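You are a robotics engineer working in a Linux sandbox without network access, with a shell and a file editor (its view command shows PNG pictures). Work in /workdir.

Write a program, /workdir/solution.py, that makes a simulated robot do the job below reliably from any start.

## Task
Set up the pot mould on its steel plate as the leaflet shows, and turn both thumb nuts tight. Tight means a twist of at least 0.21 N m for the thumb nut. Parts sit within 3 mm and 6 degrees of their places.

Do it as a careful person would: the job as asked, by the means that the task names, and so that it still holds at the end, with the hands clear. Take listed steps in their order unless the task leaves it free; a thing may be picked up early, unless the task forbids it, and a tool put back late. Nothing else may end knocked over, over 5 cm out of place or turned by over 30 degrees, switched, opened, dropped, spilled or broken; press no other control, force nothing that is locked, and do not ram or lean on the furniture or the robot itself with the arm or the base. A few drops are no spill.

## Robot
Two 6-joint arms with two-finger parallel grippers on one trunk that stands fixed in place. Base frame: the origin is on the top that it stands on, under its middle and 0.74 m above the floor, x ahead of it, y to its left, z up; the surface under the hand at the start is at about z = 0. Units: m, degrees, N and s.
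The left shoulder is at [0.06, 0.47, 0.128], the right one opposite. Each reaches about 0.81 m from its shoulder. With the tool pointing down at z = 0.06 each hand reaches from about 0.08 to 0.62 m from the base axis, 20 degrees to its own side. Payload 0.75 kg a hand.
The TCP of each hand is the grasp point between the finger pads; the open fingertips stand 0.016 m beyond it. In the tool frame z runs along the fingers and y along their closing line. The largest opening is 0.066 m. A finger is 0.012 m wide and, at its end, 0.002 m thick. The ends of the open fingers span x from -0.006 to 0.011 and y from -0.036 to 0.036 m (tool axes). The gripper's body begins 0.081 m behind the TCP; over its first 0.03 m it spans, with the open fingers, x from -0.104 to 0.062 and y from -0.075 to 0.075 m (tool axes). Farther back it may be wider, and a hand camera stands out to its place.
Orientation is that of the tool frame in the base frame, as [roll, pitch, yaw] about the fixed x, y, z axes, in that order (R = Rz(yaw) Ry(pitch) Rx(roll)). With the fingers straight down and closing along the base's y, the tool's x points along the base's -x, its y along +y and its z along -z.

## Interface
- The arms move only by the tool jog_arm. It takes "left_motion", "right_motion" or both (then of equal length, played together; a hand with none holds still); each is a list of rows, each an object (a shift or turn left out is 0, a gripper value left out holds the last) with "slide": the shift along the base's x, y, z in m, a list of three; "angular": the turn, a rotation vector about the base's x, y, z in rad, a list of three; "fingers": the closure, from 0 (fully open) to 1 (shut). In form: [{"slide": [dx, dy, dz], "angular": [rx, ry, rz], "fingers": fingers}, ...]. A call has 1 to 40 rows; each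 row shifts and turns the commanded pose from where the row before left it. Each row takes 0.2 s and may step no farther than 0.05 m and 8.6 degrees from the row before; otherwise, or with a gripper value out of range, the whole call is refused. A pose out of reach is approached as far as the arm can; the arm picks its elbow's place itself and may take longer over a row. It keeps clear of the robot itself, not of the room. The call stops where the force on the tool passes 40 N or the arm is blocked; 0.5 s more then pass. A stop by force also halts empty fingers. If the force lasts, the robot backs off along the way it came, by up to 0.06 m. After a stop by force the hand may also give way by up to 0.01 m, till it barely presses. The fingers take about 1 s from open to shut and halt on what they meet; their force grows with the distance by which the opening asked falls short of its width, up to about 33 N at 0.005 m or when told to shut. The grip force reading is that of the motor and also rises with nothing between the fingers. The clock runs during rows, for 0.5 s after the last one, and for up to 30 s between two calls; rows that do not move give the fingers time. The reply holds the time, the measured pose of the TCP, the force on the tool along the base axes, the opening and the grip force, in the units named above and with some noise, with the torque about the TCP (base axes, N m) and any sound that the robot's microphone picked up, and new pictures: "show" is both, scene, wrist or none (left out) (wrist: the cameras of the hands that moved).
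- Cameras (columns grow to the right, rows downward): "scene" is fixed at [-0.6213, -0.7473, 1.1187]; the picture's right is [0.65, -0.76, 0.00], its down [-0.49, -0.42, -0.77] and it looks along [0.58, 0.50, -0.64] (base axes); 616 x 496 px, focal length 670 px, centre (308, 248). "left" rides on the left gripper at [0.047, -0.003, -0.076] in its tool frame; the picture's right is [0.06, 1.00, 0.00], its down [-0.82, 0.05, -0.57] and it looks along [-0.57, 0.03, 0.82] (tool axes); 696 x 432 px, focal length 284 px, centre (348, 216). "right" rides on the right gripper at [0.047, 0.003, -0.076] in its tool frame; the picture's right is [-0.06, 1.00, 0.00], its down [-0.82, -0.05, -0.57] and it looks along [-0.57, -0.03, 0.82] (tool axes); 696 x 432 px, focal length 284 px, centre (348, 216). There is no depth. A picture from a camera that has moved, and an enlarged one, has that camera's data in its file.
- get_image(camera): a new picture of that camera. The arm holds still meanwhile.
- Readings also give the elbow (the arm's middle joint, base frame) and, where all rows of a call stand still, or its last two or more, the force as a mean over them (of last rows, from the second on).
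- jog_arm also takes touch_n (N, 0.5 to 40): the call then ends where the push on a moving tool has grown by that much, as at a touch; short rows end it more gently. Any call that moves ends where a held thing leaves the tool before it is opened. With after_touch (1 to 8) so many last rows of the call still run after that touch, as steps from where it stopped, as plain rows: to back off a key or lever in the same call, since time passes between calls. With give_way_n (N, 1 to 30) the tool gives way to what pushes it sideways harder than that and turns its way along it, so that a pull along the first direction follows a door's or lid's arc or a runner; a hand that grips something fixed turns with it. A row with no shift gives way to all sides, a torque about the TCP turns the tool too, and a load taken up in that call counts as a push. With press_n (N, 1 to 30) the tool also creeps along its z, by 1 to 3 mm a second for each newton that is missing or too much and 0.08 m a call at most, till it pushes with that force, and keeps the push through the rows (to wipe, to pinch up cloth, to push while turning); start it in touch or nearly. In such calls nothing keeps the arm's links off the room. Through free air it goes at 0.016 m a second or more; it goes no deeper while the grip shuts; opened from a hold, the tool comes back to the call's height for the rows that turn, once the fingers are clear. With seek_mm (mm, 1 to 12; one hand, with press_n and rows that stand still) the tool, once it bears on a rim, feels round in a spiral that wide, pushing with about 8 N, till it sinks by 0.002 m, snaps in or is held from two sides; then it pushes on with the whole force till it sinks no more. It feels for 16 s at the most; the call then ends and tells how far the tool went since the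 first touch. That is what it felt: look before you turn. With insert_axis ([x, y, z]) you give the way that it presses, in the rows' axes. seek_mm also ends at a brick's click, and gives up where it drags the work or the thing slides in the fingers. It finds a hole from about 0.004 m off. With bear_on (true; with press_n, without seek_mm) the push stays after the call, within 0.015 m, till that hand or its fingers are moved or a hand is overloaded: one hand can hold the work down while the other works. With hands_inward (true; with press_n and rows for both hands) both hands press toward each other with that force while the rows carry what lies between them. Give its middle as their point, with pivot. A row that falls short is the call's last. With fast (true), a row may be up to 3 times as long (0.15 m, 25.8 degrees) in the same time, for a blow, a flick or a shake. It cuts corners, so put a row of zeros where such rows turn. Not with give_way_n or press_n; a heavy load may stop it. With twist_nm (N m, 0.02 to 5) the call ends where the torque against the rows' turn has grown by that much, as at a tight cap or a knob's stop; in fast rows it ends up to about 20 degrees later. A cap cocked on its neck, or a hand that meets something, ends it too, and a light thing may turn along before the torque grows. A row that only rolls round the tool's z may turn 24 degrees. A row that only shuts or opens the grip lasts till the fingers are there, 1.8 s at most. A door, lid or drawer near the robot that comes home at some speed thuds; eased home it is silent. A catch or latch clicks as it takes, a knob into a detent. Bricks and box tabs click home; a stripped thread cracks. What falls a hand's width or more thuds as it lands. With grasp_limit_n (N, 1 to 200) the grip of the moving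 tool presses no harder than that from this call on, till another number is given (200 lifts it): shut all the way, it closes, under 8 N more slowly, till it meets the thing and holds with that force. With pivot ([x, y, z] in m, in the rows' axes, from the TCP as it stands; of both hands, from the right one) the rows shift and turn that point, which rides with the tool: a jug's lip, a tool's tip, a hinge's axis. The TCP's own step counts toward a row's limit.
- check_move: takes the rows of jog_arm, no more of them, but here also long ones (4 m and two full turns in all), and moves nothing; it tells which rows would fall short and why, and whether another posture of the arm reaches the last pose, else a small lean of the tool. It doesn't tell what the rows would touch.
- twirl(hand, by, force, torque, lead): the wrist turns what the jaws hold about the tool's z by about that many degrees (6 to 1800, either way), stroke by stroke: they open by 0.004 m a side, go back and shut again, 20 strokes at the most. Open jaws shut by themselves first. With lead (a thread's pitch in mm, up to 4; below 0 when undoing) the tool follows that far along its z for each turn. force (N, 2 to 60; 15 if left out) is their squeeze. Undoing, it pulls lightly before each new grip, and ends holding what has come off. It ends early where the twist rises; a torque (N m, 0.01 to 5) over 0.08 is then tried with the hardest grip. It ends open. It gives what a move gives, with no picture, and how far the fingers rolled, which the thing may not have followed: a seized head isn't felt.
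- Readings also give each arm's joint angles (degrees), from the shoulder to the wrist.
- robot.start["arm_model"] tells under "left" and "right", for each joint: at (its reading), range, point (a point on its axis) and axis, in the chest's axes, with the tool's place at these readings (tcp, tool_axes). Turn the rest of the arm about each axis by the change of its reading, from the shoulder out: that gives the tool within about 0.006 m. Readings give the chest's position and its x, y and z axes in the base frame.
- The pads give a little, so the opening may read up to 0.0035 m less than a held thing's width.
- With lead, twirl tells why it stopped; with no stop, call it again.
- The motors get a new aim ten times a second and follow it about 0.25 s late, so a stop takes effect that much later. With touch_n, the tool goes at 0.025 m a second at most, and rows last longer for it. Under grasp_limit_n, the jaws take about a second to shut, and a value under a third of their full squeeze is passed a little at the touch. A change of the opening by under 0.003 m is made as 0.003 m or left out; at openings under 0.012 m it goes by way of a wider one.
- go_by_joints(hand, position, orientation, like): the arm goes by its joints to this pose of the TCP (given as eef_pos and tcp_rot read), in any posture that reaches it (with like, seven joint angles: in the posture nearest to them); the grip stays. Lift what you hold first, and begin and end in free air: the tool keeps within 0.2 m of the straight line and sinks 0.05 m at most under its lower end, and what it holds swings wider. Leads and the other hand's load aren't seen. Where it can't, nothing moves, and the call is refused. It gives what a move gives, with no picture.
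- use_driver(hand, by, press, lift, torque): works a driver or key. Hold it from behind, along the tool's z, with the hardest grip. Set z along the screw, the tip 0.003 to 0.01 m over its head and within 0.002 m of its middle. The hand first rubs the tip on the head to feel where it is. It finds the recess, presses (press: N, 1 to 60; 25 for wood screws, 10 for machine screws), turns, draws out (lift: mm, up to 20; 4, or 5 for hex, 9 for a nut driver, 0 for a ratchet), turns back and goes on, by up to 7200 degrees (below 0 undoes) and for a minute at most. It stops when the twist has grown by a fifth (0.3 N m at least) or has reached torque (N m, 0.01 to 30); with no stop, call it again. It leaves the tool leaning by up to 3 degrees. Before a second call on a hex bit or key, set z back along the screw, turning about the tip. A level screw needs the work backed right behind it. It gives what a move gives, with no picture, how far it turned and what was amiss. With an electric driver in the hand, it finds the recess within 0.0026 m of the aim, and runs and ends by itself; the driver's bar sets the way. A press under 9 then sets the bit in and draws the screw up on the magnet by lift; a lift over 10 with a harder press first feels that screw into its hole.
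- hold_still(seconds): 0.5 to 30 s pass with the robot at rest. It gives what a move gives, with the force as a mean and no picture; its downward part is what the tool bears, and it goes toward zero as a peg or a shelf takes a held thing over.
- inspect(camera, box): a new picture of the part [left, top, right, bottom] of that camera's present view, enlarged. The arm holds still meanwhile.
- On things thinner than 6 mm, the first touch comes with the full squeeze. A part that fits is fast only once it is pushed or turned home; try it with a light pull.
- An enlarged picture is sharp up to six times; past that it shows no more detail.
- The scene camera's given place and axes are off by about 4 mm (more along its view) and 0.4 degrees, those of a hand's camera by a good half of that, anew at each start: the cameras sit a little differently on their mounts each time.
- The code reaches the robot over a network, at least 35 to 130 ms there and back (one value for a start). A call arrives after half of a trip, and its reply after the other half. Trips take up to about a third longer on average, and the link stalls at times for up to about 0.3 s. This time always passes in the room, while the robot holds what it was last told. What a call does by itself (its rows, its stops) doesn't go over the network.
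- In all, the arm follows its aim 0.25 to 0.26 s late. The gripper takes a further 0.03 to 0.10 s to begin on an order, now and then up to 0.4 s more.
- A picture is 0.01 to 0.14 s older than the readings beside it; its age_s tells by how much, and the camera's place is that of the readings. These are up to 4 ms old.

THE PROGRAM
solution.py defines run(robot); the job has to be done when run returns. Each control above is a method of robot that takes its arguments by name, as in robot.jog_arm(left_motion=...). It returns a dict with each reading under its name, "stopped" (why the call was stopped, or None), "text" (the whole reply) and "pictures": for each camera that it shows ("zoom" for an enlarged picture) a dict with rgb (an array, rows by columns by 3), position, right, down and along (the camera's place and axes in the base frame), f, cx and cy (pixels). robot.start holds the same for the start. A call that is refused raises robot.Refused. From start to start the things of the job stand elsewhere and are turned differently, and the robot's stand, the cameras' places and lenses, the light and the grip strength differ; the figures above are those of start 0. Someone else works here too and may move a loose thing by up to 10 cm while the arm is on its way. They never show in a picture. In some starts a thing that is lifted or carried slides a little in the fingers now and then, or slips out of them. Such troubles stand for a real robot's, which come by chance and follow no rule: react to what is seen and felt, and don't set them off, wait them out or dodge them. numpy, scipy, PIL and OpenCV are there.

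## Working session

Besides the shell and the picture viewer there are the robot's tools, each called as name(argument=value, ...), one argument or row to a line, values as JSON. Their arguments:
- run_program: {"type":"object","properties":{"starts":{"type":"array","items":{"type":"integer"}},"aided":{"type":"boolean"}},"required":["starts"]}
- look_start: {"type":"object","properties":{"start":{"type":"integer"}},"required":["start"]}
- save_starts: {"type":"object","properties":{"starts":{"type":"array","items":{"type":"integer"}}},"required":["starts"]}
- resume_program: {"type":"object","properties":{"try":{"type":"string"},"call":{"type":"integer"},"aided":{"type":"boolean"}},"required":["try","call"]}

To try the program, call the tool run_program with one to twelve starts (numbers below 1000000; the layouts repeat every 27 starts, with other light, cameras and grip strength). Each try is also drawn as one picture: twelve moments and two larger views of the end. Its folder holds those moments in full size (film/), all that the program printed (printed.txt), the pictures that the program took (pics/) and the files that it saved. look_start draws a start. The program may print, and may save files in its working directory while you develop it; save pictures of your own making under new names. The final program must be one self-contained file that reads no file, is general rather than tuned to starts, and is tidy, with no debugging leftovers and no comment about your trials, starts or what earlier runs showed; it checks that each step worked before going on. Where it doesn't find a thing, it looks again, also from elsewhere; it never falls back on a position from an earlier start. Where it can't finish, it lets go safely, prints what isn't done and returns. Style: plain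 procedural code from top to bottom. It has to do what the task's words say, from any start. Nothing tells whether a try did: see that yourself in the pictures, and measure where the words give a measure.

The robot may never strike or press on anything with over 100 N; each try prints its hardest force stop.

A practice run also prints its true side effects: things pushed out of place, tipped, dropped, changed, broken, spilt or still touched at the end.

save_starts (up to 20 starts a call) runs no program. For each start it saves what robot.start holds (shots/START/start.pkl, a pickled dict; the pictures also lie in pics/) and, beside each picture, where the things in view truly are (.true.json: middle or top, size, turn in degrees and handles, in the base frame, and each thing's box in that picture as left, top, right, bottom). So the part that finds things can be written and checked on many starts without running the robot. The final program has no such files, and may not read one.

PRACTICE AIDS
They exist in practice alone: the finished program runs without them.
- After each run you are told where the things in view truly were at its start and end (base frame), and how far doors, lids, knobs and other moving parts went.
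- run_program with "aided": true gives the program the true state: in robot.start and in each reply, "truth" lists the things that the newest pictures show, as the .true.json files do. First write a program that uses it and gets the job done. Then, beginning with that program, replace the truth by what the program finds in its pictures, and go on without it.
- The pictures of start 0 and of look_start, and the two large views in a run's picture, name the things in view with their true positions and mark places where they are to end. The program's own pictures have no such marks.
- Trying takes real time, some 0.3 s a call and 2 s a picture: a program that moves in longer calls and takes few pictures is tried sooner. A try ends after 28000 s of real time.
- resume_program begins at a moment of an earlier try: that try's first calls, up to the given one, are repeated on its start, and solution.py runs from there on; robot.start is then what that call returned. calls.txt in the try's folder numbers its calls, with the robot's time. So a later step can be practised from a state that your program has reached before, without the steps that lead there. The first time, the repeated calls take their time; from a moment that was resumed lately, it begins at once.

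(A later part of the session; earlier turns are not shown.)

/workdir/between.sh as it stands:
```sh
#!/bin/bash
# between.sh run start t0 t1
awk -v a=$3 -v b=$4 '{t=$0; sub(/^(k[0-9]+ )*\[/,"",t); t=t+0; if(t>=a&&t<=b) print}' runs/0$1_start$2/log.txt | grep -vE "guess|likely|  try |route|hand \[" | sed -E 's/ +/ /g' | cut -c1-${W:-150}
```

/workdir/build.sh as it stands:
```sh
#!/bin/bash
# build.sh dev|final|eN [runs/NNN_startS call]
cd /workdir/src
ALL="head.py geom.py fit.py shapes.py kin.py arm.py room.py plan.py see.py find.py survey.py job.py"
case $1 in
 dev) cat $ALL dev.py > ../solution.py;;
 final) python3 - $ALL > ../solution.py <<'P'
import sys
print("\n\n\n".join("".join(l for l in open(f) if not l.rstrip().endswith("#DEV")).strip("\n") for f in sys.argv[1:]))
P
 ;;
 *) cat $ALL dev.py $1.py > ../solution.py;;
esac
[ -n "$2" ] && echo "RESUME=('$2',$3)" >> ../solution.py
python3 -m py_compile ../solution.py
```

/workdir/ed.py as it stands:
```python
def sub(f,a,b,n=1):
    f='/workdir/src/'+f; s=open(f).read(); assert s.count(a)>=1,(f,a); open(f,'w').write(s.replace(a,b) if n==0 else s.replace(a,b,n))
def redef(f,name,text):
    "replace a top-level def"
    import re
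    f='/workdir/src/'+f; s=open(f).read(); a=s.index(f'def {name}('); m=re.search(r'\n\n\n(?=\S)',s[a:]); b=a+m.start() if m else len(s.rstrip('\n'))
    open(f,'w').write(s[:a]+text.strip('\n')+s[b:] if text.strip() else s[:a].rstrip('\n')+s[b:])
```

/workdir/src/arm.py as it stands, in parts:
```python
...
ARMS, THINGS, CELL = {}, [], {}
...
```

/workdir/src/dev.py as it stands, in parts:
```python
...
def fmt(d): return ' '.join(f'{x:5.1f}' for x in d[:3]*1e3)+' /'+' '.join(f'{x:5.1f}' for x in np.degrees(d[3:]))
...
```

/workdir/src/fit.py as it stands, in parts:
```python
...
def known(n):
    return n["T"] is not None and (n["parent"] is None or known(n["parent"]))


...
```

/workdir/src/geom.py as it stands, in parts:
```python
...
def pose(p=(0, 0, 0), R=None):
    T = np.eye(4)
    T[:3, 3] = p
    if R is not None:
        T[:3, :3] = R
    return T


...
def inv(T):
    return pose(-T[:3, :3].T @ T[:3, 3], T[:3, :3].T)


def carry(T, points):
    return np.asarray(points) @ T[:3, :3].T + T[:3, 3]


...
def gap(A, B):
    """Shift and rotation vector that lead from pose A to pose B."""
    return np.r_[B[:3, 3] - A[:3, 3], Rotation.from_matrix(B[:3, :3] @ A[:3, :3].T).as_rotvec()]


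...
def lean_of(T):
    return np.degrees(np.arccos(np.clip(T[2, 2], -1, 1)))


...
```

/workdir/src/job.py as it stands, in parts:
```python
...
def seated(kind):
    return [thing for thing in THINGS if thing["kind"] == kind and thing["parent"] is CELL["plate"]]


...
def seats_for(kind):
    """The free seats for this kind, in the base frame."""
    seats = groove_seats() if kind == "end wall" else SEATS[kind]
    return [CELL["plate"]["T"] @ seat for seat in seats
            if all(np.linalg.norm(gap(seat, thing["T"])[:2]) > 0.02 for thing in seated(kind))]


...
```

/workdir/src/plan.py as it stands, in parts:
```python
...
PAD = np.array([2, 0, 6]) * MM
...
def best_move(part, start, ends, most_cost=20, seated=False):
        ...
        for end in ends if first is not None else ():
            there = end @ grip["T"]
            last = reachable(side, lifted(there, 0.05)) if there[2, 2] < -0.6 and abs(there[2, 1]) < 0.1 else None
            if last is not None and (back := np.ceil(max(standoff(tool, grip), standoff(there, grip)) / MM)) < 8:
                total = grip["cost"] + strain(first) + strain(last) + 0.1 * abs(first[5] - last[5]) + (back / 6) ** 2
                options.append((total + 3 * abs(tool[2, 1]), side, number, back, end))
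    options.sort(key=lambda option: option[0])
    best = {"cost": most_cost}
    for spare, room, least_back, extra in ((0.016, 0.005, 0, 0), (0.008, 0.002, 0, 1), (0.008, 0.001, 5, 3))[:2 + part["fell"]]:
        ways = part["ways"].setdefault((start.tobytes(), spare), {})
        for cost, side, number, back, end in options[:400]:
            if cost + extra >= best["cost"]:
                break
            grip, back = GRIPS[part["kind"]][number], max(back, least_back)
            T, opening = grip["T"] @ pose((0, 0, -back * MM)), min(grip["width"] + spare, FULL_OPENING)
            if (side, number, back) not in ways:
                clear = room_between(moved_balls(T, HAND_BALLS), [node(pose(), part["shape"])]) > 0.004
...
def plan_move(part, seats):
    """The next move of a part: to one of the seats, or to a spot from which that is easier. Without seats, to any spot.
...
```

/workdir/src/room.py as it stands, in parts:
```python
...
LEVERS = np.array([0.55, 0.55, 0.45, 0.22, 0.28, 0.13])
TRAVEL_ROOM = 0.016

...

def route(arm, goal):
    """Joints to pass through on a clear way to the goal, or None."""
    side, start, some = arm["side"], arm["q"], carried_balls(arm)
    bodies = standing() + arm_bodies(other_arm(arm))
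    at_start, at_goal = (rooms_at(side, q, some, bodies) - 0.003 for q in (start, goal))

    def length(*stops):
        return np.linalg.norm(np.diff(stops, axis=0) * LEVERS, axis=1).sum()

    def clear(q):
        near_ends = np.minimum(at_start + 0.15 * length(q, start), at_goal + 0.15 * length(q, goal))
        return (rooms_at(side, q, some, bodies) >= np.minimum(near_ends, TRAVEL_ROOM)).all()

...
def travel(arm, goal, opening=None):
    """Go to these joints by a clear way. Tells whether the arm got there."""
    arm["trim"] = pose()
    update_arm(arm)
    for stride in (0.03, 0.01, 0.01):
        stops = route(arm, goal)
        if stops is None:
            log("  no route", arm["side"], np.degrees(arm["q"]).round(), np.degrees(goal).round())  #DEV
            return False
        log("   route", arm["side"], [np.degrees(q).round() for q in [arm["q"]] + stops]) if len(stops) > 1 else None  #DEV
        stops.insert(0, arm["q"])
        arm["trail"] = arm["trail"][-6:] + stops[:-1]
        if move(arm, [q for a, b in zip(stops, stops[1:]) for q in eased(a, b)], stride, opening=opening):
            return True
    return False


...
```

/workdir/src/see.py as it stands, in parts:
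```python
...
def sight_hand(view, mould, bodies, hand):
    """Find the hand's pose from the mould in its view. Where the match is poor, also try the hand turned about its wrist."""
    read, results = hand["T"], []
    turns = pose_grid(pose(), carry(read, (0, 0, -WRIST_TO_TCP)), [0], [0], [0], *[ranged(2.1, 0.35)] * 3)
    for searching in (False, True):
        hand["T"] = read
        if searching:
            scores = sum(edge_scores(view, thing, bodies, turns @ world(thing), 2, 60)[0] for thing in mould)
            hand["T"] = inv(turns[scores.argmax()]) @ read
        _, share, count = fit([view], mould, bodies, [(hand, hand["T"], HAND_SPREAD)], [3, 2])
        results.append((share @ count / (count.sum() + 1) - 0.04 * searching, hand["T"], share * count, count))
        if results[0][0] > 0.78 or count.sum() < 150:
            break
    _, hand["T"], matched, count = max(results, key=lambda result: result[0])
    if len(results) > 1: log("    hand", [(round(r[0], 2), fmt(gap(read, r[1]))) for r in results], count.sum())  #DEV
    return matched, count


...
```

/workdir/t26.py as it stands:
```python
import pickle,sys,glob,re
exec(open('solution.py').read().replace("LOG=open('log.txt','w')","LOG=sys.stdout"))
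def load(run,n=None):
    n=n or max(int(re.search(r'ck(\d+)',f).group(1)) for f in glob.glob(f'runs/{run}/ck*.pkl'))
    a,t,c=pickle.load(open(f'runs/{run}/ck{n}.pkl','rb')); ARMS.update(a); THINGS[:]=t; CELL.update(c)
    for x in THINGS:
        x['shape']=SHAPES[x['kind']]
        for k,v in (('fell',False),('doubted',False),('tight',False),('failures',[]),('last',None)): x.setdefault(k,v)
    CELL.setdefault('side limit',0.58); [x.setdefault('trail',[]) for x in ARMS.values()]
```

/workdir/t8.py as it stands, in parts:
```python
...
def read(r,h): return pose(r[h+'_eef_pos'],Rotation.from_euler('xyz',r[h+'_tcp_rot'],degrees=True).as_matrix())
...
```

```bash
cd /workdir && python3 - <<'E'
from ed import *
sub('room.py','''def route(arm, goal):
    """Joints to pass through on a clear way to the goal, or None."""''','''def route(arm, goal, spare):
    """Joints to pass through on a clear way to the goal, with this much further room from all things, or None."""''')
sub('room.py','''np.minimum(near_ends, TRAVEL_ROOM)).all()''','''np.minimum(near_ends, TRAVEL_ROOM + np.array([spare, 0, 0, 0, 0]))).all()''')
sub('room.py','''        stops = route(arm, goal)
''','''        stops = route(arm, goal, SAG_ROOM) or route(arm, goal, 0.0)
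''')
sub('room.py','TRAVEL_ROOM = 0.016','TRAVEL_ROOM, SAG_ROOM = 0.016, 0.018')
sub('see.py','''        results.append((share @ count / (count.sum() + 1) - 0.04 * searching, hand["T"], share * count, count))
        if results[0][0] > 0.78 or count.sum() < 150:
            break
''','''        match = share @ count / (count.sum() + 1)
        results.append(((match - 0.04) * (match > 0.48) if searching else match, hand["T"], share * count, count))
        if match > 0.78 or count.sum() < 150:
            break
''')
E
./build.sh dev runs/044_start90 293; grep -E "CK" runs/044_start104/log.txt | awk -F'[][]' '$2>540 && $2<700' | tr '\n' ' '
```

```text
[555] SETBACK the collar has slipped out of the fingers [555] CK 267 [561] CK 270 k84 k85 k86 k87 [629] CK 299 [661] SETBACK the collar has slipped out of the fingers [661] CK 312 [664] CK 314 
```

resume_program(
  try="044_start90",
  call=293,
)

```text
start 90: the program ran to its end; ended at 2010 s after 653 calls; force stops 0; side effects: none; picture: runs/045_start90/film.png
truly, at the start (base frame, m): mould plate middle [0.297, -0.001, 0.051], turned -90.0 degrees; mould core middle [0.02, -0.18, 0.023], turned 13.0 degrees; long wall middle [-0.005, 0.171, 0.031], turned 149.0 degrees; end wall middle [0.315, 0.28, 0.031], turned -78.0 degrees; long wall middle [0.214, 0.261, 0.031], turned -69.0 degrees; end wall middle [0.272, 0.224, 0.031], turned -92.0 degrees; collar middle [0.359, -0.27, 0.006], turned 16.0 degrees; clamp bar middle [0.157, 0.048, 0.007], turned 89.0 degrees; drain pin middle [0.365, 0.18, 0.03], turned -49.0 degrees; drain pin middle [0.135, 0.249, 0.03], turned -136.0 degrees; thumb nut middle [0.248, 0.437, 0.009], turned 42.0 degrees; thumb nut middle [0.452, -0.121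, 0.009], turned -42.0 degrees; leaflet middle [0.51, 0.311, 0.133], turned -92.0 degrees; pin holder middle [0.368, 0.355, 0.011], turned -90.0 degrees
truly, at the end (base frame, m): mould plate middle [0.298, 0.0, 0.051], turned -90.0 degrees; mould core middle [0.298, 0.0, 0.033], turned -90.0 degrees; long wall middle [0.345, 0.0, 0.041], turned 90.0 degrees; end wall middle [0.297, 0.066, 0.041], turned 0.0 degrees; long wall middle [0.249, 0.0, 0.041], turned -90.0 degrees; end wall middle [0.297, -0.066, 0.041], turned 180.0 degrees; collar middle [0.297, 0.0, 0.046], turned 90.0 degrees; clamp bar middle [0.297, 0.0, 0.079], turned 90.0 degrees; drain pin middle [0.298, 0.026, 0.074], turned -70.0 degrees; drain pin middle [0.297, -0.026, 0.074], turned 143.0 degrees; thumb nut middle [0.298, 0.108, 0.095], turned -23.0 degrees; thumb nut middle [0.297, -0.108, 0.095], turned -65.0 degrees; leaflet middle [0.51, 0.311, 0.133], turned -92.0 degrees; pin holder middle [0.368, 0.355, 0.011], turned -90.0 degrees
```

```bash
cd /workdir; ./between.sh 45 90 0 900 | grep -vE "settle|CK|SURVEY" | head -40; tail -1 runs/045_start90/log.txt
```

```text
[578] PLAN collar right seated tilt 10 cost 4.0 grip [83. -1. 17.] [0.299 0.003 0.051] [ 0.298 -0.004 0.04 ] [-0. -0. 1.]
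[591] look collar -0.2 -0.1 0.2 / -0.0 0.3 0.1 hand 0.0 -0.0 -0.1 / 0.0 -0.0 0.0 0.99 291.0
[603] at grip True 0.2 -0.1 1.7 / 0.2 0.2 -0.2
[605] gripped 0.0075 0.0 -1.3 -0.6 / -0.0 0.1 -0.2
[610] lifted 0.0075 1.4 2.0 -5.6 / -0.4 0.3 -0.2
[613] work collar 1.2 -1.3 8.1 / 4.6 -0.3 -1.0 hand -1.2 0.6 0.6 / -0.3 -0.6 -0.4 [0.38 0.81] [0.74 0.8 0.67 0.46 0.77 0.6 ] [986. 497. 332. 187. 257.
[624] work collar 0.1 -1.0 4.2 / 2.8 0.2 -0.2 hand 0.2 -0.4 -0.1 / -0.0 -0.1 0.1 [0.44 0.81] [0.78 0.79 0.66 0.5 0.68 0.45] [1010. 427. 371. 219. 236.
k4 k5 [624] changed -0.3 -1.5 0.6 / 7.5 0.2 0.1 True
[624] line up 0.7 0.8 -3.7 / -0.1 -2.7 -0.1 miss 1.53
[637] work collar 1.9 -2.2 8.6 / 4.9 1.0 -0.2 hand 0.3 0.6 0.3 / -0.1 0.6 -0.0 [0.33 0.48] [0.79 0.79 0.58 0.55 0.78 0.5 ] [981. 407. 369. 266. 238. 4
k6 k7 [637] changed 0.3 -3.0 2.3 / 12.4 -0.9 0.7 True
[637] line up -0.1 -0.9 -8.3 / -1.7 -4.9 -0.6 miss 2.57
[643] !! right 12 ['stopped in row 6 (right hand): the held thing left the tool; the commanded pose is now the measured one'] [57.5, 9.4, 0.0, 101.5, 
[644] DROP collar [ 0.303 -0.005 0.089]
[712] close 299.1 2.2 63.6 /120.1 118.9 -15.7 0.82 2147.0
[712] CLOSE collar 0.79 [299. 1. 58.] [-0.25 -0. -0.97] 
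[712] PLAN collar right seated tilt 10 cost 4.0 grip [-83. 1. 17.] [ 0.299 -0.001 0.052] [ 0.298 -0.004 0.04 ] [0. 0. 1.]
[726] look collar -0.2 -0.0 0.1 / -0.0 0.1 0.2 hand 0.0 -0.0 -0.1 / 0.1 -0.0 -0.0 1.0 242.0
[738] at grip True 0.3 0.2 1.4 / 0.1 0.0 -0.1
[739] gripped 0.0075 0.3 0.2 1.1 / 0.2 0.0 0.0
[744] lifted 0.0078 0.6 2.2 -9.5 / -0.8 0.7 -0.0
[746] !! right 15 ['stopped in row 5 (right hand): the held thing left the tool; the commanded pose is now the measured one'] [58.1, 19.8, 0.0, 67.5, 
[747] DROP collar [ 0.367 -0.047 0.174]
[813] close 356.7 -20.8 45.7 / 27.7 19.4 61.1 0.86 3140.0
[813] CLOSE collar 0.87 [360. -22. 51.] [-0.03 0.53 0.85] 
[813] PLAN collar right seated tilt 20 cost 2.9 grip [-83. -15. 12.] [ 0.357 -0.021 0.045] [ 0.298 -0.004 0.04 ] [0. 0. 1.]
[826] look collar -1.5 -0.0 0.5 / 0.2 -0.1 -0.6 hand -0.2 0.1 -0.2 / -0.0 0.0 0.0 0.99 478.0
[839] at grip True -1.0 -0.4 0.6 / -0.0 -0.3 -0.1
[840] gripped 0.0075 -1.3 -0.3 -0.4 / -0.0 -0.1 -0.1
[844] lifted 0.0075 -0.2 -1.5 -11.5 / -1.4 0.7 -0.4
[848] PLATE -0.5 -0.6 0.0 / -0.0 -0.0 -0.2 0.62 0.61
[848] work collar -1.9 0.3 1.4 / -1.5 2.1 -0.0 hand 2.2 0.9 -0.5 / -0.4 1.4 -0.1 [0.68 0.8 ] [0.55 0.63 0.45 0.6 0.75 0.52] [957. 488. 263. 311. 152. 
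[860] work collar 2.9 0.0 -0.3 / -0.3 -0.6 -0.1 hand -0.6 0.4 0.1 / -0.0 -0.7 0.3 [0.7 0.81] [0.8 0.96 0.6 0.88 0.69 0.55] [1165. 465. 301. 219. 199. 
k20 k21 [860] line up 0.8 -2.1 -0.7 / -0.3 0.1 0.5 miss 3.96
[866] work collar 0.5 0.1 0.4 / -0.1 -0.8 -0.1 hand -0.4 0.0 0.2 / 0.1 -0.7 -0.1 [0.83 0.83] [0.81 1. 0.7 0.83 0.61 0.48] [1165. 459. 304. 202. 210. 1
k22 k23 [866] line up -0.2 -0.5 -1.3 / 0.2 0.1 -0.0 miss 0.63
[871] work collar 0.2 0.0 0.3 / 0.0 0.1 0.1 hand 0.3 -0.2 -0.1 / 0.0 0.4 -0.0 [0.89 0.89] [0.77 0.95 0.53 0.85 0.53 0.48] [1085. 453. 346. 280. 214. 3
k24 k25 [871] dip collar [3.9 2.9 3.7 2.7] 0.1 -0.2 29.2 / 0.4 -0.1 -0.0
[876] work collar 0.1 0.0 0.0 / 0.1 0.9 -0.2 hand -0.1 0.1 -0.0 / -0.1 0.7 -0.0 [0.9 0.89] [0.8 0.84 0.57 0.82 0.79 0.55] [1025. 458. 320. 266. 204. 4
k26 k27 [876] dip collar [8.1 7.6 7.8 7.2] 0.6 -0.0 24.8 / 0.2 -0.1 0.1
[2010] END real 831 cpu 196
```

```bash
cd /workdir && python3 - <<'E'
from ed import *
sub('plan.py','''    for spare, room, least_back, extra in ((0.016, 0.005, 0, 0), (0.008, 0.002, 0, 1), (0.008, 0.001, 5, 3))[:2 + part["fell"]]:''','''    shallow = (0.008, 0.001, 5, 12 if part["kind"] == "collar" else 3)
    for spare, room, least_back, extra in [(0.016, 0.005, 0, 0), (0.008, 0.002, 0, 1)] + [shallow] * part["fell"]:''')
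E
./build.sh dev; cat > t48.py <<'E'
exec(open('t26.py').read())
import time
for run,n in (('044_start90',293),('044_start90',338),('044_start104',299),('045_start90',None)):
  cks=[n] if n else sorted(int(re.search(r'ck(\d+)',f).group(1)) for f in glob.glob(f'runs/{run}/ck*.pkl'))[:8]
  for n in cks:
    load(run,n); CELL['floor']=0
    part=[t for t in THINGS if t['kind']=='collar'][0]
    if not known(part) or part['parent'] is not None: continue
    t0=time.time(); p=plan_move(part,seats_for('collar'))
    print(run,n,fmt(gap(pose(),inv(CELL['plate']['T'])@part['T'])),p and (p['side'],p['seated'],round(p['cost'],1),round(180-lean_of(p['T'])),(carry(p['T'],PAD)*1e3).round(),p['width'],p['opening'],p['end'][:3,3].round(2)),round(time.time()-t0))
E
python3 t48.py
```

```text
044_start90 293  -6.9   0.5  51.4 / -0.1 -15.1   0.1 ('left', True, np.float64(8.2), 0, array([  0., -73.,  10.]), 0.024, 0.032, array([ 0.3 , -0.  ,  0.04])) 6
044_start90 338  -7.5  -0.5  51.4 /-23.9   0.1 178.4 ('left', True, np.float64(8.2), 0, array([ 0., 73., 10.]), 0.024, 0.032, array([ 0.3 , -0.  ,  0.04])) 6
044_start104 299   0.3  -0.1  57.6 / -0.0  -6.8   0.0 ('left', True, np.float64(6.9), 10, array([  0., -73.,  10.]), 0.024, 0.04, array([ 0.31, -0.01,  0.04])) 4
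045_start90 293  -6.9   0.5  51.4 / -0.1 -15.1   0.1 ('left', True, np.float64(8.2), 0, array([  0., -73.,  10.]), 0.024, 0.032, array([ 0.3 , -0.  ,  0.04])) 5
045_start90 352  -3.4   0.8  52.0 /-23.1   0.2 178.3 ('left', True, np.float64(8.2), 0, array([ 0., 73., 10.]), 0.024, 0.032, array([ 0.3 , -0.  ,  0.04])) 5
045_start90 397  16.1  58.7  45.4 /  7.5  43.3 148.0 ('right', True, np.float64(2.9), 20, array([-83., -15.,  12.]), 0.0079, 0.0159, array([ 0.3 , -0.  ,  0.04])) 1
```

```bash
cd /workdir && cat src/e18.py src/e19.py; cat > src/e20.py <<'E'
_next_step=next_step
def next_step():
    if seated('collar'): return False
    return _next_step()
E
./build.sh e20 runs/044_start90 293
```

```text
GRIPS["collar"] = grips_on(7.9, 5, [(x, y, 17.5) for x in (-82.65, 82.65) for y in (0, -15, 15)], (90, 270))
for g in GRIPS["collar"]: g["cost"] += -82.65/22 + abs(carry(g["T"],PAD)[1])*20
FALL["collar"] = 0.0245
def assemble():
    for _ in range(5):
        next_step()
        if any(t["kind"]=="collar" and t["parent"] is CELL["plate"] for t in THINGS) or any(t["kind"]=="collar" and lies_on_plate(t) for t in THINGS if known(t)): break
_find=find
def find(thing, views, roughly=False, within=np.inf):
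    if thing['kind']=='long wall':
        strip=lambda vs:[{k:v for k,v in w.items() if k in('rgb','camera','f','centre','size','robot')} for w in vs]
        pickle.dump((THINGS,strip(views),CELL['back limit']),open('views.pkl','wb')); raise SystemExit
    return _find(thing,views,roughly,within)
```

resume_program(
  try="044_start90",
  call=293,
)

```text
start 90: the program ran to its end; ended at 654 s after 31 calls; force stops 0; side effects: none; picture: runs/046_start90/film.png
truly, at the start (base frame, m): mould plate middle [0.297, -0.001, 0.051], turned -90.0 degrees; mould core middle [0.02, -0.18, 0.023], turned 13.0 degrees; long wall middle [-0.005, 0.171, 0.031], turned 149.0 degrees; end wall middle [0.315, 0.28, 0.031], turned -78.0 degrees; long wall middle [0.214, 0.261, 0.031], turned -69.0 degrees; end wall middle [0.272, 0.224, 0.031], turned -92.0 degrees; collar middle [0.359, -0.27, 0.006], turned 16.0 degrees; clamp bar middle [0.157, 0.048, 0.007], turned 89.0 degrees; drain pin middle [0.365, 0.18, 0.03], turned -49.0 degrees; drain pin middle [0.135, 0.249, 0.03], turned -136.0 degrees; thumb nut middle [0.248, 0.437, 0.009], turned 42.0 degrees; thumb nut middle [0.452, -0.121, 0.009], turned -42.0 degrees; leaflet middle [0.51, 0.311, 0.133], turned -92.0 degrees; pin holder middle [0.368, 0.355, 0.011], turned -90.0 degrees
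truly, at the end (base frame, m): mould plate middle [0.297, -0.001, 0.051], turned -90.0 degrees; mould core middle [0.297, 0.0, 0.033], turned -90.0 degrees; long wall middle [0.345, 0.0, 0.041], turned 90.0 degrees; end wall middle [0.297, 0.065, 0.041], turned 0.0 degrees; long wall middle [0.25, -0.001, 0.041], turned -90.0 degrees; end wall middle [0.297, -0.067, 0.041], turned -180.0 degrees; collar middle [0.298, 0.0, 0.046], turned 90.0 degrees; clamp bar middle [0.157, 0.048, 0.007], turned 89.0 degrees; drain pin middle [0.365, 0.18, 0.03], turned -49.0 degrees; drain pin middle [0.135, 0.249, 0.03], turned -136.0 degrees; thumb nut middle [0.248, 0.437, 0.009], turned 42.0 degrees; thumb nut middle [0.452, -0.121, 0.009], turned -42.0 degrees; pin holder middle [0.368, 0.355, 0.011], turned -90.0 degrees; leaflet middle [0.51, 0.311, 0.133], turned -92.0 degrees
```

```bash
cd /workdir && ./between.sh 46 90 0 900 | grep -vE "CK|SURVEY" | head -40; ls runs/046_start90 | head -30
```

```text
[578] PLAN collar left seated tilt 0 cost 8.2 grip [ 0. -73. 10.] [0.299 0.003 0.051] [ 0.298 -0.004 0.04 ] [-0. -0. 1.]
[591] look collar 0.2 -0.1 0.3 / 0.0 0.0 0.0 hand -0.0 -0.0 -0.2 / -0.0 0.0 -0.0 0.95 489.0
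k1 [599] settle 1.4 -0.7 1.0 / -0.2 0.0 0.1 miss 1.67
[603] settle -0.2 -1.0 0.1 / -0.1 -0.1 -0.2 miss 1.56
[606] settle -1.3 -0.1 -0.5 / 0.1 -0.1 -0.1 miss 1.10
[608] at grip True -0.7 1.1 -1.1 / 0.2 -0.1 0.1
[610] gripped 0.0237 -0.8 1.1 -1.6 / 0.2 -0.1 0.1
[615] lifted 0.0237 -1.6 -2.3 -12.3 / 0.9 0.7 -0.1
[618] work collar 0.5 -0.0 5.3 / -0.1 3.4 -0.1 hand -0.4 0.3 0.4 / -0.1 0.1 -0.1 [0.32 0.84] [0.88 0.97 0.86 0.79 0.72 0.63] [784. 686. 115. 83. 229. 
k2 k3 [627] settle -0.6 0.9 -0.9 / 0.2 0.1 0.0 miss 1.56
[631] settle -0.2 0.5 -0.4 / 0.1 0.1 0.1 miss 1.17
[634] settle 0.0 -1.3 1.1 / -0.3 -0.0 -0.2 miss 2.37
[637] settle 0.2 0.1 -0.7 / 0.0 -0.1 0.0 miss 0.43
[637] work collar -0.2 -0.1 0.9 / -0.0 0.5 0.2 hand 0.1 -0.1 -0.0 / 0.1 -0.1 0.1 [0.87 0.88] [0.88 0.95 0.98 0.96 0.68 0.44] [867. 711. 190. 84. 112. 
k4 k5 [637] line up -0.2 0.6 -1.2 / -0.2 0.2 -0.0 miss 0.83
[643] work collar 0.1 -0.2 -0.1 / 0.2 0.1 0.1 hand -0.4 -0.0 -0.5 / -0.1 -0.2 -0.0 [0.86 0.86] [0.82 0.86 0.88 0.58 0.69 0.66] [771. 709. 191. 74. 182
k6 k7 [643] dip collar [4. 4. 3.6 3.6] -0.3 0.5 28.7 / 0.0 -0.1 -0.2
[653] work collar 0.3 1.0 0.0 / -0.0 -0.0 0.1 hand 0.7 -0.2 0.2 / 0.0 0.2 -0.1 [0.9 0.92] [0.83 0.83 0.98 0.71 0.85 0.75] [701. 698. 230. 112. 242. 62
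k8 k9 [653] RESULT collar True True -1.0 0.3 0.0 / 0.0 -0.0 0.1 
[653] END real 51 cpu 21
calls.txt
ck293.pkl
ck324.pkl
film
film.png
k001_look.png
k002_work.png
k003_work.png
k004_work.png
k005_work.png
k006_work.png
k007_work.png
k008_work.png
k009_work.png
log.txt
pics
printed.txt
solution.py
```

```bash
cd /workdir && ./build.sh dev
```

```text
(no output)
```

run_program(
  starts=[108,109,111,112,113,120,121,125],
)

```text
start 108: the program crashed; ended at 457 s after 236 calls; force stops 0; side effects: none; picture: runs/047_start108/film.png
truly, at the start (base frame, m): mould plate middle [0.348, -0.043, 0.051], turned -93.0 degrees; mould core middle [0.191, -0.24, 0.023], turned -156.0 degrees; long wall middle [0.361, 0.443, 0.031], turned -18.0 degrees; end wall middle [0.329, 0.305, 0.031], turned -76.0 degrees; long wall middle [0.287, 0.311, 0.031], turned -90.0 degrees; end wall middle [0.445, 0.168, 0.031], turned -113.0 degrees; collar middle [0.541, -0.324, 0.006], turned -112.0 degrees; clamp bar middle [0.239, 0.263, 0.007], turned 86.0 degrees; drain pin middle [0.231, 0.054, 0.03], turned 130.0 degrees; drain pin middle [0.026, 0.189, 0.03], turned 117.0 degrees; thumb nut middle [0.381, 0.22, 0.009], turned -89.0 degrees; thumb nut middle [0.514, -0.044, 0.009], turned -148.0 degrees; pin holder middle [0.418, 0.305, 0.011], turned -90.0 degrees; leaflet middle [0.597, 0.268, 0.133], turned -91.0 degrees
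truly, at the end (base frame, m): mould plate middle [0.348, -0.043, 0.051], turned -93.0 degrees; mould core middle [0.348, -0.042, 0.033], turned -93.0 degrees; long wall middle [0.3, -0.04, 0.041], turned -93.0 degrees; end wall middle [0.122, -0.001, 0.031], turned 180.0 degrees; long wall middle [0.396, -0.045, 0.041], turned 87.0 degrees; end wall middle [0.351, 0.024, 0.041], turned 177.0 degrees; collar middle [0.541, -0.324, 0.006], turned -112.0 degrees; clamp bar middle [0.239, 0.263, 0.007], turned 86.0 degrees; drain pin middle [0.231, 0.054, 0.03], turned 130.0 degrees; drain pin middle [0.026, 0.189, 0.03], turned 117.0 degrees; thumb nut middle [0.381, 0.22, 0.009], turned -89.0 degrees; thumb nut middle [0.514, -0.044, 0.009], turned -148.0 degrees; pin holder middle [0.418, 0.305, 0.011], turned -90.0 degrees
Traceback (most recent call last):
  File "solution.py", line 2339, in run
    if RESUME is None: _run(Counting(robot))
                       ~~~~^^^^^^^^^^^^^^^^^
  File "solution.py", line 2288, in run
    assemble()
    ~~~~~~~~^^
  File "solution.py", line 2238, in assemble
    elif not next_step():
             ~~~~~~~~~^^
  File "solution.py", line 2177, in next_step
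    move_one(due, seats_for(due[0]["kind"]))
    ~~~~~~~~^^^^^^^^^^^^^^^^^^^^^^^^^^^^^^^^
  File "solution.py", line 2142, in move_one
    plans = [(plan_move(part, seats), part) for part in parts]
              ~~~~~~~~~^^^^^^^^^^^^^
  File "solution.py", line 1004, in plan_move
    best = by_way_of(part, [pose()], seats, True, best_move(part, world(part), seats, seated=True))
                                                  ~~~~~~~~~^^^^^^^^^^^^^^^^^^^^^^^^^^^^^^^^^^^^^^^
  File "solution.py", line 954, in best_move
    for spare, room, least_back, extra in [(0.016, 0.005, 0, 0), (0.008, 0.002, 0, 1)] + [shallow] * part["fell"]:
                                                                                         ~~~~~~~~~~^~~~~~~~~~~~~~
TypeError: can't multiply sequence by non-int of type 'numpy.bool'

start 109: the program crashed; ended at 348 s after 169 calls; force stops 0; side effects: none; picture: runs/047_start109/film.png
truly, at the start (base frame, m): mould plate middle [0.39, -0.051, 0.051], turned 94.0 degrees; mould core middle [0.098, -0.195, 0.023], turned 113.0 degrees; long wall middle [0.232, 0.206, 0.031], turned 95.0 degrees; end wall middle [0.338, 0.337, 0.031], turned -120.0 degrees; long wall middle [0.216, 0.017, 0.031], turned -95.0 degrees; end wall middle [0.29, 0.198, 0.031], turned -99.0 degrees; collar middle [0.401, -0.305, 0.006], turned -3.0 degrees; clamp bar middle [0.162, 0.054, 0.007], turned 95.0 degrees; drain pin middle [0.449, 0.182, 0.03], turned 77.0 degrees; drain pin middle [0.177, 0.292, 0.03], turned 164.0 degrees; thumb nut middle [0.316, 0.426, 0.009], turned 34.0 degrees; thumb nut middle [0.242, -0.193, 0.009], turned 52.0 degrees; pin holder middle [0.418, 0.305, 0.011], turned -90.0 degrees; leaflet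 middle [0.594, 0.25, 0.133], turned -90.0 degrees
truly, at the end (base frame, m): mould plate middle [0.39, -0.051, 0.051], turned 93.0 degrees; mould core middle [0.39, -0.051, 0.033], turned 93.0 degrees; long wall middle [0.219, -0.001, 0.031], turned 89.0 degrees; end wall middle [0.338, 0.337, 0.031], turned -120.0 degrees; long wall middle [0.342, -0.054, 0.041], turned -87.0 degrees; end wall middle [0.29, 0.198, 0.031], turned -99.0 degrees; collar middle [0.401, -0.305, 0.006], turned -3.0 degrees; clamp bar middle [0.162, 0.054, 0.007], turned 95.0 degrees; drain pin middle [0.449, 0.182, 0.03], turned 77.0 degrees; drain pin middle [0.177, 0.292, 0.03], turned 164.0 degrees; thumb nut middle [0.316, 0.426, 0.009], turned 34.0 degrees; thumb nut middle [0.242, -0.193, 0.009], turned 52.0 degrees; pin holder middle [0.418, 0.305, 0.011], turned -90.0 degrees; leaflet middle [0.594, 0.25, 0.133], turned -90.0 degrees
Traceback (most recent call last):
  File "solution.py", line 2339, in run
    if RESUME is None: _run(Counting(robot))
                       ~~~~^^^^^^^^^^^^^^^^^
  File "solution.py", line 2288, in run
    assemble()
    ~~~~~~~~^^
  File "solution.py", line 2238, in assemble
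    elif not next_step():
             ~~~~~~~~~^^
  File "solution.py", line 2177, in next_step
    move_one(due, seats_for(due[0]["kind"]))
    ~~~~~~~~^^^^^^^^^^^^^^^^^^^^^^^^^^^^^^^^
  File "solution.py", line 2142, in move_one
    plans = [(plan_move(part, seats), part) for part in parts]
              ~~~~~~~~~^^^^^^^^^^^^^
  File "solution.py", line 1004, in plan_move
    best = by_way_of(part, [pose()], seats, True, best_move(part, world(part), seats, seated=True))
                                                  ~~~~~~~~~^^^^^^^^^^^^^^^^^^^^^^^^^^^^^^^^^^^^^^^
  File "solution.py", line 954, in best_move
    for spare, room, least_back, extra in [(0.016, 0.005, 0, 0), (0.008, 0.002, 0, 1)] + [shallow] * part["fell"]:
                                                                                         ~~~~~~~~~~^~~~~~~~~~~~~~
TypeError: can't multiply sequence by non-int of type 'numpy.bool'

start 111: the program ran to its end; ended at 1837 s after 852 calls; force stops 0; side effects: none; picture: runs/047_start111/film.png
truly, at the start (base frame, m): mould plate middle [0.275, 0.006, 0.051], turned -86.0 degrees; mould core middle [0.074, -0.18, 0.023], turned 0.0 degrees; long wall middle [0.408, 0.211, 0.031], turned 85.0 degrees; end wall middle [0.167, 0.278, 0.031], turned -111.0 degrees; long wall middle [0.108, 0.214, 0.031], turned -99.0 degrees; end wall middle [0.306, 0.223, 0.031], turned -102.0 degrees; collar middle [0.321, -0.247, 0.006], turned -179.0 degrees; clamp bar middle [0.131, -0.006, 0.007], turned -79.0 degrees; drain pin middle [0.226, 0.279, 0.03], turned -133.0 degrees; drain pin middle [0.189, 0.193, 0.03], turned 173.0 degrees; thumb nut middle [0.441, -0.027, 0.009], turned 12.0 degrees; thumb nut middle [0.356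, 0.262, 0.009], turned 75.0 degrees; leaflet middle [0.547, 0.297, 0.133], turned -89.0 degrees; pin holder middle [0.368, 0.355, 0.011], turned -90.0 degrees
truly, at the end (base frame, m): mould plate middle [0.275, 0.006, 0.051], turned -86.0 degrees; mould core middle [0.275, 0.007, 0.033], turned -86.0 degrees; long wall middle [0.323, 0.009, 0.041], turned 94.0 degrees; end wall middle [0.279, -0.06, 0.041], turned -177.0 degrees; long wall middle [0.227, 0.003, 0.041], turned -86.0 degrees; end wall middle [0.27, 0.072, 0.041], turned -177.0 degrees; collar middle [0.275, 0.006, 0.046], turned 94.0 degrees; clamp bar middle [0.276, 0.006, 0.079], turned -86.0 degrees; drain pin middle [0.274, 0.032, 0.074], turned -148.0 degrees; drain pin middle [0.277, -0.02, 0.074], turned 168.0 degrees; thumb nut middle [0.282, -0.102, 0.095], turned -17.0 degrees; thumb nut middle [0.268, 0.114, 0.095], turned 10.0 degrees; pin holder middle [0.368, 0.355, 0.011], turned -90.0 degrees; leaflet middle [0.547, 0.297, 0.133], turned -89.0 degrees
The mould is set up and both nuts are tight.

start 112: the program ran to its end; ended at 1920 s after 887 calls; force stops 0; side effects: none; picture: runs/047_start112/film.png
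truly, at the start (base frame, m): mould plate middle [0.288, 0.0, 0.051], turned -90.0 degrees; mould core middle [0.102, -0.18, 0.023], turned -29.0 degrees; long wall middle [0.104, 0.218, 0.031], turned -8.0 degrees; end wall middle [0.202, 0.352, 0.031], turned -89.0 degrees; long wall middle [0.316, 0.332, 0.031], turned 90.0 degrees; end wall middle [0.282, 0.229, 0.031], turned -90.0 degrees; collar middle [0.332, -0.293, 0.006], turned -20.0 degrees; clamp bar middle [0.127, 0.044, 0.007], turned 90.0 degrees; drain pin middle [0.521, 0.051, 0.03], turned -82.0 degrees; drain pin middle [0.366, 0.254, 0.03], turned 51.0 degrees; thumb nut middle [0.443, 0.053, 0.009], turned 76.0 degrees; thumb nut middle [0.395, 0.181, 0.009], turned -176.0 degrees; pin holder middle [0.368, 0.355, 0.011], turned -90.0 degrees; leaflet middle [0.547, 0.304, 0.133], turned -89.0 degrees
truly, at the end (base frame, m): mould plate middle [0.288, 0.0, 0.051], turned -90.0 degrees; mould core middle [0.288, -0.001, 0.033], turned -90.0 degrees; long wall middle [0.24, 0.0, 0.041], turned -90.0 degrees; end wall middle [0.287, -0.066, 0.041], turned 180.0 degrees; long wall middle [0.335, -0.001, 0.041], turned 90.0 degrees; end wall middle [0.287, 0.065, 0.041], turned -1.0 degrees; collar middle [0.287, -0.001, 0.046], turned -90.0 degrees; clamp bar middle [0.288, -0.001, 0.079], turned 90.0 degrees; drain pin middle [0.288, -0.027, 0.074], turned -57.0 degrees; drain pin middle [0.288, 0.025, 0.074], turned 15.0 degrees; thumb nut middle [0.288, -0.108, 0.095], turned 70.0 degrees; thumb nut middle [0.288, 0.108, 0.095], turned 157.0 degrees; pin holder middle [0.368, 0.355, 0.011], turned -90.0 degrees; leaflet middle [0.547, 0.304, 0.133], turned -89.0 degrees
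The mould is set up and both nuts are tight.

start 113: the program crashed; ended at 480 s after 237 calls; force stops 0; side effects: none; picture: runs/047_start113/film.png
truly, at the start (base frame, m): mould plate middle [0.366, -0.086, 0.051], turned -79.0 degrees; mould core middle [0.175, -0.252, 0.023], turned 80.0 degrees; long wall middle [0.069, 0.177, 0.031], turned -100.0 degrees; end wall middle [0.235, 0.285, 0.031], turned -107.0 degrees; long wall middle [0.162, 0.214, 0.031], turned -78.0 degrees; end wall middle [0.348, 0.136, 0.031], turned -69.0 degrees; collar middle [0.459, -0.399, 0.006], turned 106.0 degrees; clamp bar middle [0.158, -0.041, 0.007], turned -112.0 degrees; drain pin middle [0.403, 0.422, 0.03], turned -44.0 degrees; drain pin middle [0.386, 0.364, 0.03], turned 97.0 degrees; thumb nut middle [0.437, 0.158, 0.009], turned -103.0 degrees; thumb nut middle [0.227, 0.142, 0.009], turned -102.0 degrees; pin holder middle [0.418, 0.305, 0.011], turned -90.0 degrees; leaflet middle [0.594, 0.25, 0.133], turned -90.0 degrees
truly, at the end (base frame, m): mould plate middle [0.366, -0.086, 0.051], turned -79.0 degrees; mould core middle [0.366, -0.086, 0.033], turned 101.0 degrees; long wall middle [0.319, -0.094, 0.041], turned -79.0 degrees; end wall middle [0.354, -0.02, 0.041], turned -170.0 degrees; long wall middle [0.413, -0.077, 0.041], turned 101.0 degrees; end wall middle [0.088, -0.032, 0.031], turned -134.0 degrees; collar middle [0.459, -0.399, 0.006], turned 106.0 degrees; clamp bar middle [0.158, -0.041, 0.007], turned -112.0 degrees; drain pin middle [0.403, 0.422, 0.03], turned -44.0 degrees; drain pin middle [0.386, 0.364, 0.03], turned 97.0 degrees; thumb nut middle [0.437, 0.158, 0.009], turned -103.0 degrees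; thumb nut middle [0.227, 0.142, 0.009], turned -102.0 degrees
Traceback (most recent call last):
  File "solution.py", line 2339, in run
    if RESUME is None: _run(Counting(robot))
                       ~~~~^^^^^^^^^^^^^^^^^
  File "solution.py", line 2288, in run
    assemble()
    ~~~~~~~~^^
  File "solution.py", line 2238, in assemble
    elif not next_step():
             ~~~~~~~~~^^
  File "solution.py", line 2177, in next_step
    move_one(due, seats_for(due[0]["kind"]))
    ~~~~~~~~^^^^^^^^^^^^^^^^^^^^^^^^^^^^^^^^
  File "solution.py", line 2142, in move_one
    plans = [(plan_move(part, seats), part) for part in parts]
              ~~~~~~~~~^^^^^^^^^^^^^
  File "solution.py", line 1004, in plan_move
    best = by_way_of(part, [pose()], seats, True, best_move(part, world(part), seats, seated=True))
                                                  ~~~~~~~~~^^^^^^^^^^^^^^^^^^^^^^^^^^^^^^^^^^^^^^^
  File "solution.py", line 954, in best_move
    for spare, room, least_back, extra in [(0.016, 0.005, 0, 0), (0.008, 0.002, 0, 1)] + [shallow] * part["fell"]:
                                                                                         ~~~~~~~~~~^~~~~~~~~~~~~~
TypeError: can't multiply sequence by non-int of type 'numpy.bool'

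start 120: the program crashed; ended at 250 s after 112 calls; force stops 0; side effects: none; picture: runs/047_start120/film.png
truly, at the start (base frame, m): mould plate middle [0.396, -0.082, 0.051], turned 1.0 degrees; mould core middle [0.029, -0.233, 0.023], turned -18.0 degrees; long wall middle [0.06, 0.348, 0.031], turned -172.0 degrees; end wall middle [0.236, 0.323, 0.031], turned -97.0 degrees; long wall middle [0.196, 0.229, 0.031], turned 90.0 degrees; end wall middle [0.33, 0.061, 0.031], turned -102.0 degrees; collar middle [0.424, -0.324, 0.006], turned 18.0 degrees; clamp bar middle [0.105, -0.018, 0.007], turned -87.0 degrees; drain pin middle [-0.045, 0.238, 0.03], turned 15.0 degrees; drain pin middle [0.252, 0.062, 0.03], turned -134.0 degrees; thumb nut middle [0.143, 0.146, 0.009], turned -85.0 degrees; thumb nut middle [0.189, -0.192, 0.009], turned -118.0 degrees; pin holder middle [0.318, 0.305, 0.011], turned -90.0 degrees; leaflet middle [0.476, 0.308, 0.133], turned -91.0 degrees
truly, at the end (base frame, m): mould plate middle [0.396, -0.082, 0.051], turned 1.0 degrees; mould core middle [0.396, -0.082, 0.033], turned 1.0 degrees; long wall middle [0.06, 0.348, 0.031], turned -172.0 degrees; end wall middle [0.236, 0.323, 0.031], turned -97.0 degrees; long wall middle [0.175, 0.0, 0.031], turned 89.0 degrees; end wall middle [0.33, 0.061, 0.031], turned -102.0 degrees; collar middle [0.424, -0.324, 0.006], turned 18.0 degrees; clamp bar middle [0.105, -0.018, 0.007], turned -87.0 degrees; drain pin middle [-0.045, 0.238, 0.03], turned 15.0 degrees; drain pin middle [0.252, 0.062, 0.03], turned -134.0 degrees; thumb nut middle [0.143, 0.146, 0.009], turned -85.0 degrees; thumb nut middle [0.189, -0.192, 0.009], turned -118.0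 degrees; pin holder middle [0.318, 0.305, 0.011], turned -90.0 degrees; leaflet middle [0.476, 0.308, 0.133], turned -91.0 degrees
Traceback (most recent call last):
  File "solution.py", line 2339, in run
    if RESUME is None: _run(Counting(robot))
                       ~~~~^^^^^^^^^^^^^^^^^
  File "solution.py", line 2288, in run
    assemble()
    ~~~~~~~~^^
  File "solution.py", line 2238, in assemble
    elif not next_step():
             ~~~~~~~~~^^
  File "solution.py", line 2177, in next_step
    move_one(due, seats_for(due[0]["kind"]))
    ~~~~~~~~^^^^^^^^^^^^^^^^^^^^^^^^^^^^^^^^
  File "solution.py", line 2142, in move_one
    plans = [(plan_move(part, seats), part) for part in parts]
              ~~~~~~~~~^^^^^^^^^^^^^
  File "solution.py", line 1004, in plan_move
    best = by_way_of(part, [pose()], seats, True, best_move(part, world(part), seats, seated=True))
                                                  ~~~~~~~~~^^^^^^^^^^^^^^^^^^^^^^^^^^^^^^^^^^^^^^^
  File "solution.py", line 954, in best_move
    for spare, room, least_back, extra in [(0.016, 0.005, 0, 0), (0.008, 0.002, 0, 1)] + [shallow] * part["fell"]:
                                                                                         ~~~~~~~~~~^~~~~~~~~~~~~~
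TypeError: can't multiply sequence by non-int of type 'numpy.bool'

start 121: the program crashed; ended at 428 s after 223 calls; force stops 0; side effects: none; picture: runs/047_start121/film.png
truly, at the start (base frame, m): mould plate middle [0.329, -0.051, 0.051], turned -92.0 degrees; mould core middle [0.012, -0.244, 0.023], turned -85.0 degrees; long wall middle [0.123, 0.24, 0.031], turned -45.0 degrees; end wall middle [0.303, 0.297, 0.031], turned -106.0 degrees; long wall middle [0.208, 0.227, 0.031], turned -91.0 degrees; end wall middle [0.269, 0.151, 0.031], turned -85.0 degrees; collar middle [0.321, -0.33, 0.006], turned 111.0 degrees; clamp bar middle [0.177, -0.053, 0.007], turned -99.0 degrees; drain pin middle [0.274, 0.391, 0.03], turned -106.0 degrees; drain pin middle [0.414, 0.181, 0.03], turned -48.0 degrees; thumb nut middle [0.38, 0.122, 0.009], turned 98.0 degrees; thumb nut middle [0.489, -0.068, 0.009], turned -110.0 degrees; pin holder middle [0.368, 0.305, 0.011], turned -90.0 degrees; leaflet middle [0.546, 0.307, 0.133], turned -90.0 degrees
truly, at the end (base frame, m): mould plate middle [0.329, -0.051, 0.051], turned -92.0 degrees; mould core middle [0.329, -0.051, 0.033], turned -92.0 degrees; long wall middle [0.377, -0.053, 0.041], turned 88.0 degrees; end wall middle [0.124, -0.003, 0.031], turned -89.0 degrees; long wall middle [0.28, -0.049, 0.041], turned -91.0 degrees; end wall middle [0.33, 0.015, 0.041], turned -2.0 degrees; collar middle [0.321, -0.33, 0.006], turned 111.0 degrees; clamp bar middle [0.177, -0.053, 0.007], turned -99.0 degrees; drain pin middle [0.274, 0.391, 0.03], turned -106.0 degrees; drain pin middle [0.414, 0.181, 0.03], turned -48.0 degrees; thumb nut middle [0.38, 0.122, 0.009], turned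 98.0 degrees; thumb nut middle [0.489, -0.068, 0.009], turned -110.0 degrees; pin holder middle [0.368, 0.305, 0.011], turned -90.0 degrees
Traceback (most recent call last):
  File "solution.py", line 2339, in run
    if RESUME is None: _run(Counting(robot))
                       ~~~~^^^^^^^^^^^^^^^^^
  File "solution.py", line 2288, in run
    assemble()
    ~~~~~~~~^^
  File "solution.py", line 2238, in assemble
    elif not next_step():
             ~~~~~~~~~^^
  File "solution.py", line 2177, in next_step
    move_one(due, seats_for(due[0]["kind"]))
    ~~~~~~~~^^^^^^^^^^^^^^^^^^^^^^^^^^^^^^^^
  File "solution.py", line 2142, in move_one
    plans = [(plan_move(part, seats), part) for part in parts]
              ~~~~~~~~~^^^^^^^^^^^^^
  File "solution.py", line 1004, in plan_move
    best = by_way_of(part, [pose()], seats, True, best_move(part, world(part), seats, seated=True))
                                                  ~~~~~~~~~^^^^^^^^^^^^^^^^^^^^^^^^^^^^^^^^^^^^^^^
  File "solution.py", line 954, in best_move
    for spare, room, least_back, extra in [(0.016, 0.005, 0, 0), (0.008, 0.002, 0, 1)] + [shallow] * part["fell"]:
                                                                                         ~~~~~~~~~~^~~~~~~~~~~~~~
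TypeError: can't multiply sequence by non-int of type 'numpy.bool'

start 125: the program crashed; ended at 233 s after 97 calls; force stops 0; side effects: none; picture: runs/047_start125/film.png
truly, at the start (base frame, m): mould plate middle [0.243, -0.007, 0.051], turned 86.0 degrees; mould core middle [0.232, -0.244, 0.023], turned -116.0 degrees; long wall middle [0.048, 0.29, 0.031], turned 164.0 degrees; end wall middle [0.157, 0.247, 0.031], turned -105.0 degrees; long wall middle [0.241, 0.271, 0.031], turned -87.0 degrees; end wall middle [0.297, 0.263, 0.031], turned -113.0 degrees; collar middle [0.451, -0.287, 0.006], turned 54.0 degrees; clamp bar middle [0.035, -0.198, 0.007], turned -83.0 degrees; drain pin middle [0.359, 0.129, 0.03], turned -160.0 degrees; drain pin middle [0.372, 0.234, 0.03], turned 21.0 degrees; thumb nut middle [0.484, 0.005, 0.009], turned -152.0 degrees; leaflet middle [0.54, 0.276, 0.133], turned -92.0 degrees; pin holder middle [0.368, 0.355, 0.011], turned -90.0 degrees
truly, at the end (base frame, m): mould plate middle [0.243, -0.007, 0.051], turned 86.0 degrees; mould core middle [0.243, -0.007, 0.033], turned -94.0 degrees; long wall middle [0.048, 0.29, 0.031], turned 164.0 degrees; end wall middle [0.157, 0.247, 0.031], turned -105.0 degrees; long wall middle [0.241, 0.271, 0.031], turned -87.0 degrees; end wall middle [0.297, 0.263, 0.031], turned -113.0 degrees; collar middle [0.451, -0.287, 0.006], turned 54.0 degrees; clamp bar middle [0.035, -0.198, 0.007], turned -83.0 degrees; drain pin middle [0.359, 0.129, 0.03], turned -160.0 degrees; drain pin middle [0.372, 0.234, 0.03], turned 21.0 degrees; thumb nut middle [0.189, 0.412, 0.009], turned 164.0 degrees; thumb nut middle [0.484, 0.005, 0.009], turned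 -152.0 degrees; pin holder middle [0.368, 0.355, 0.011], turned -90.0 degrees; leaflet middle [0.54, 0.276, 0.133], turned -92.0 degrees
Traceback (most recent call last):
  File "solution.py", line 2339, in run
    if RESUME is None: _run(Counting(robot))
                       ~~~~^^^^^^^^^^^^^^^^^
  File "solution.py", line 2288, in run
    assemble()
    ~~~~~~~~^^
  File "solution.py", line 2238, in assemble
    elif not next_step():
             ~~~~~~~~~^^
  File "solution.py", line 2177, in next_step
    move_one(due, seats_for(due[0]["kind"]))
    ~~~~~~~~^^^^^^^^^^^^^^^^^^^^^^^^^^^^^^^^
  File "solution.py", line 2142, in move_one
    plans = [(plan_move(part, seats), part) for part in parts]
              ~~~~~~~~~^^^^^^^^^^^^^
  File "solution.py", line 1004, in plan_move
    best = by_way_of(part, [pose()], seats, True, best_move(part, world(part), seats, seated=True))
                                                  ~~~~~~~~~^^^^^^^^^^^^^^^^^^^^^^^^^^^^^^^^^^^^^^^
  File "solution.py", line 954, in best_move
    for spare, room, least_back, extra in [(0.016, 0.005, 0, 0), (0.008, 0.002, 0, 1)] + [shallow] * part["fell"]:
                                                                                         ~~~~~~~~~~^~~~~~~~~~~~~~
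TypeError: can't multiply sequence by non-int of type 'numpy.bool'
```

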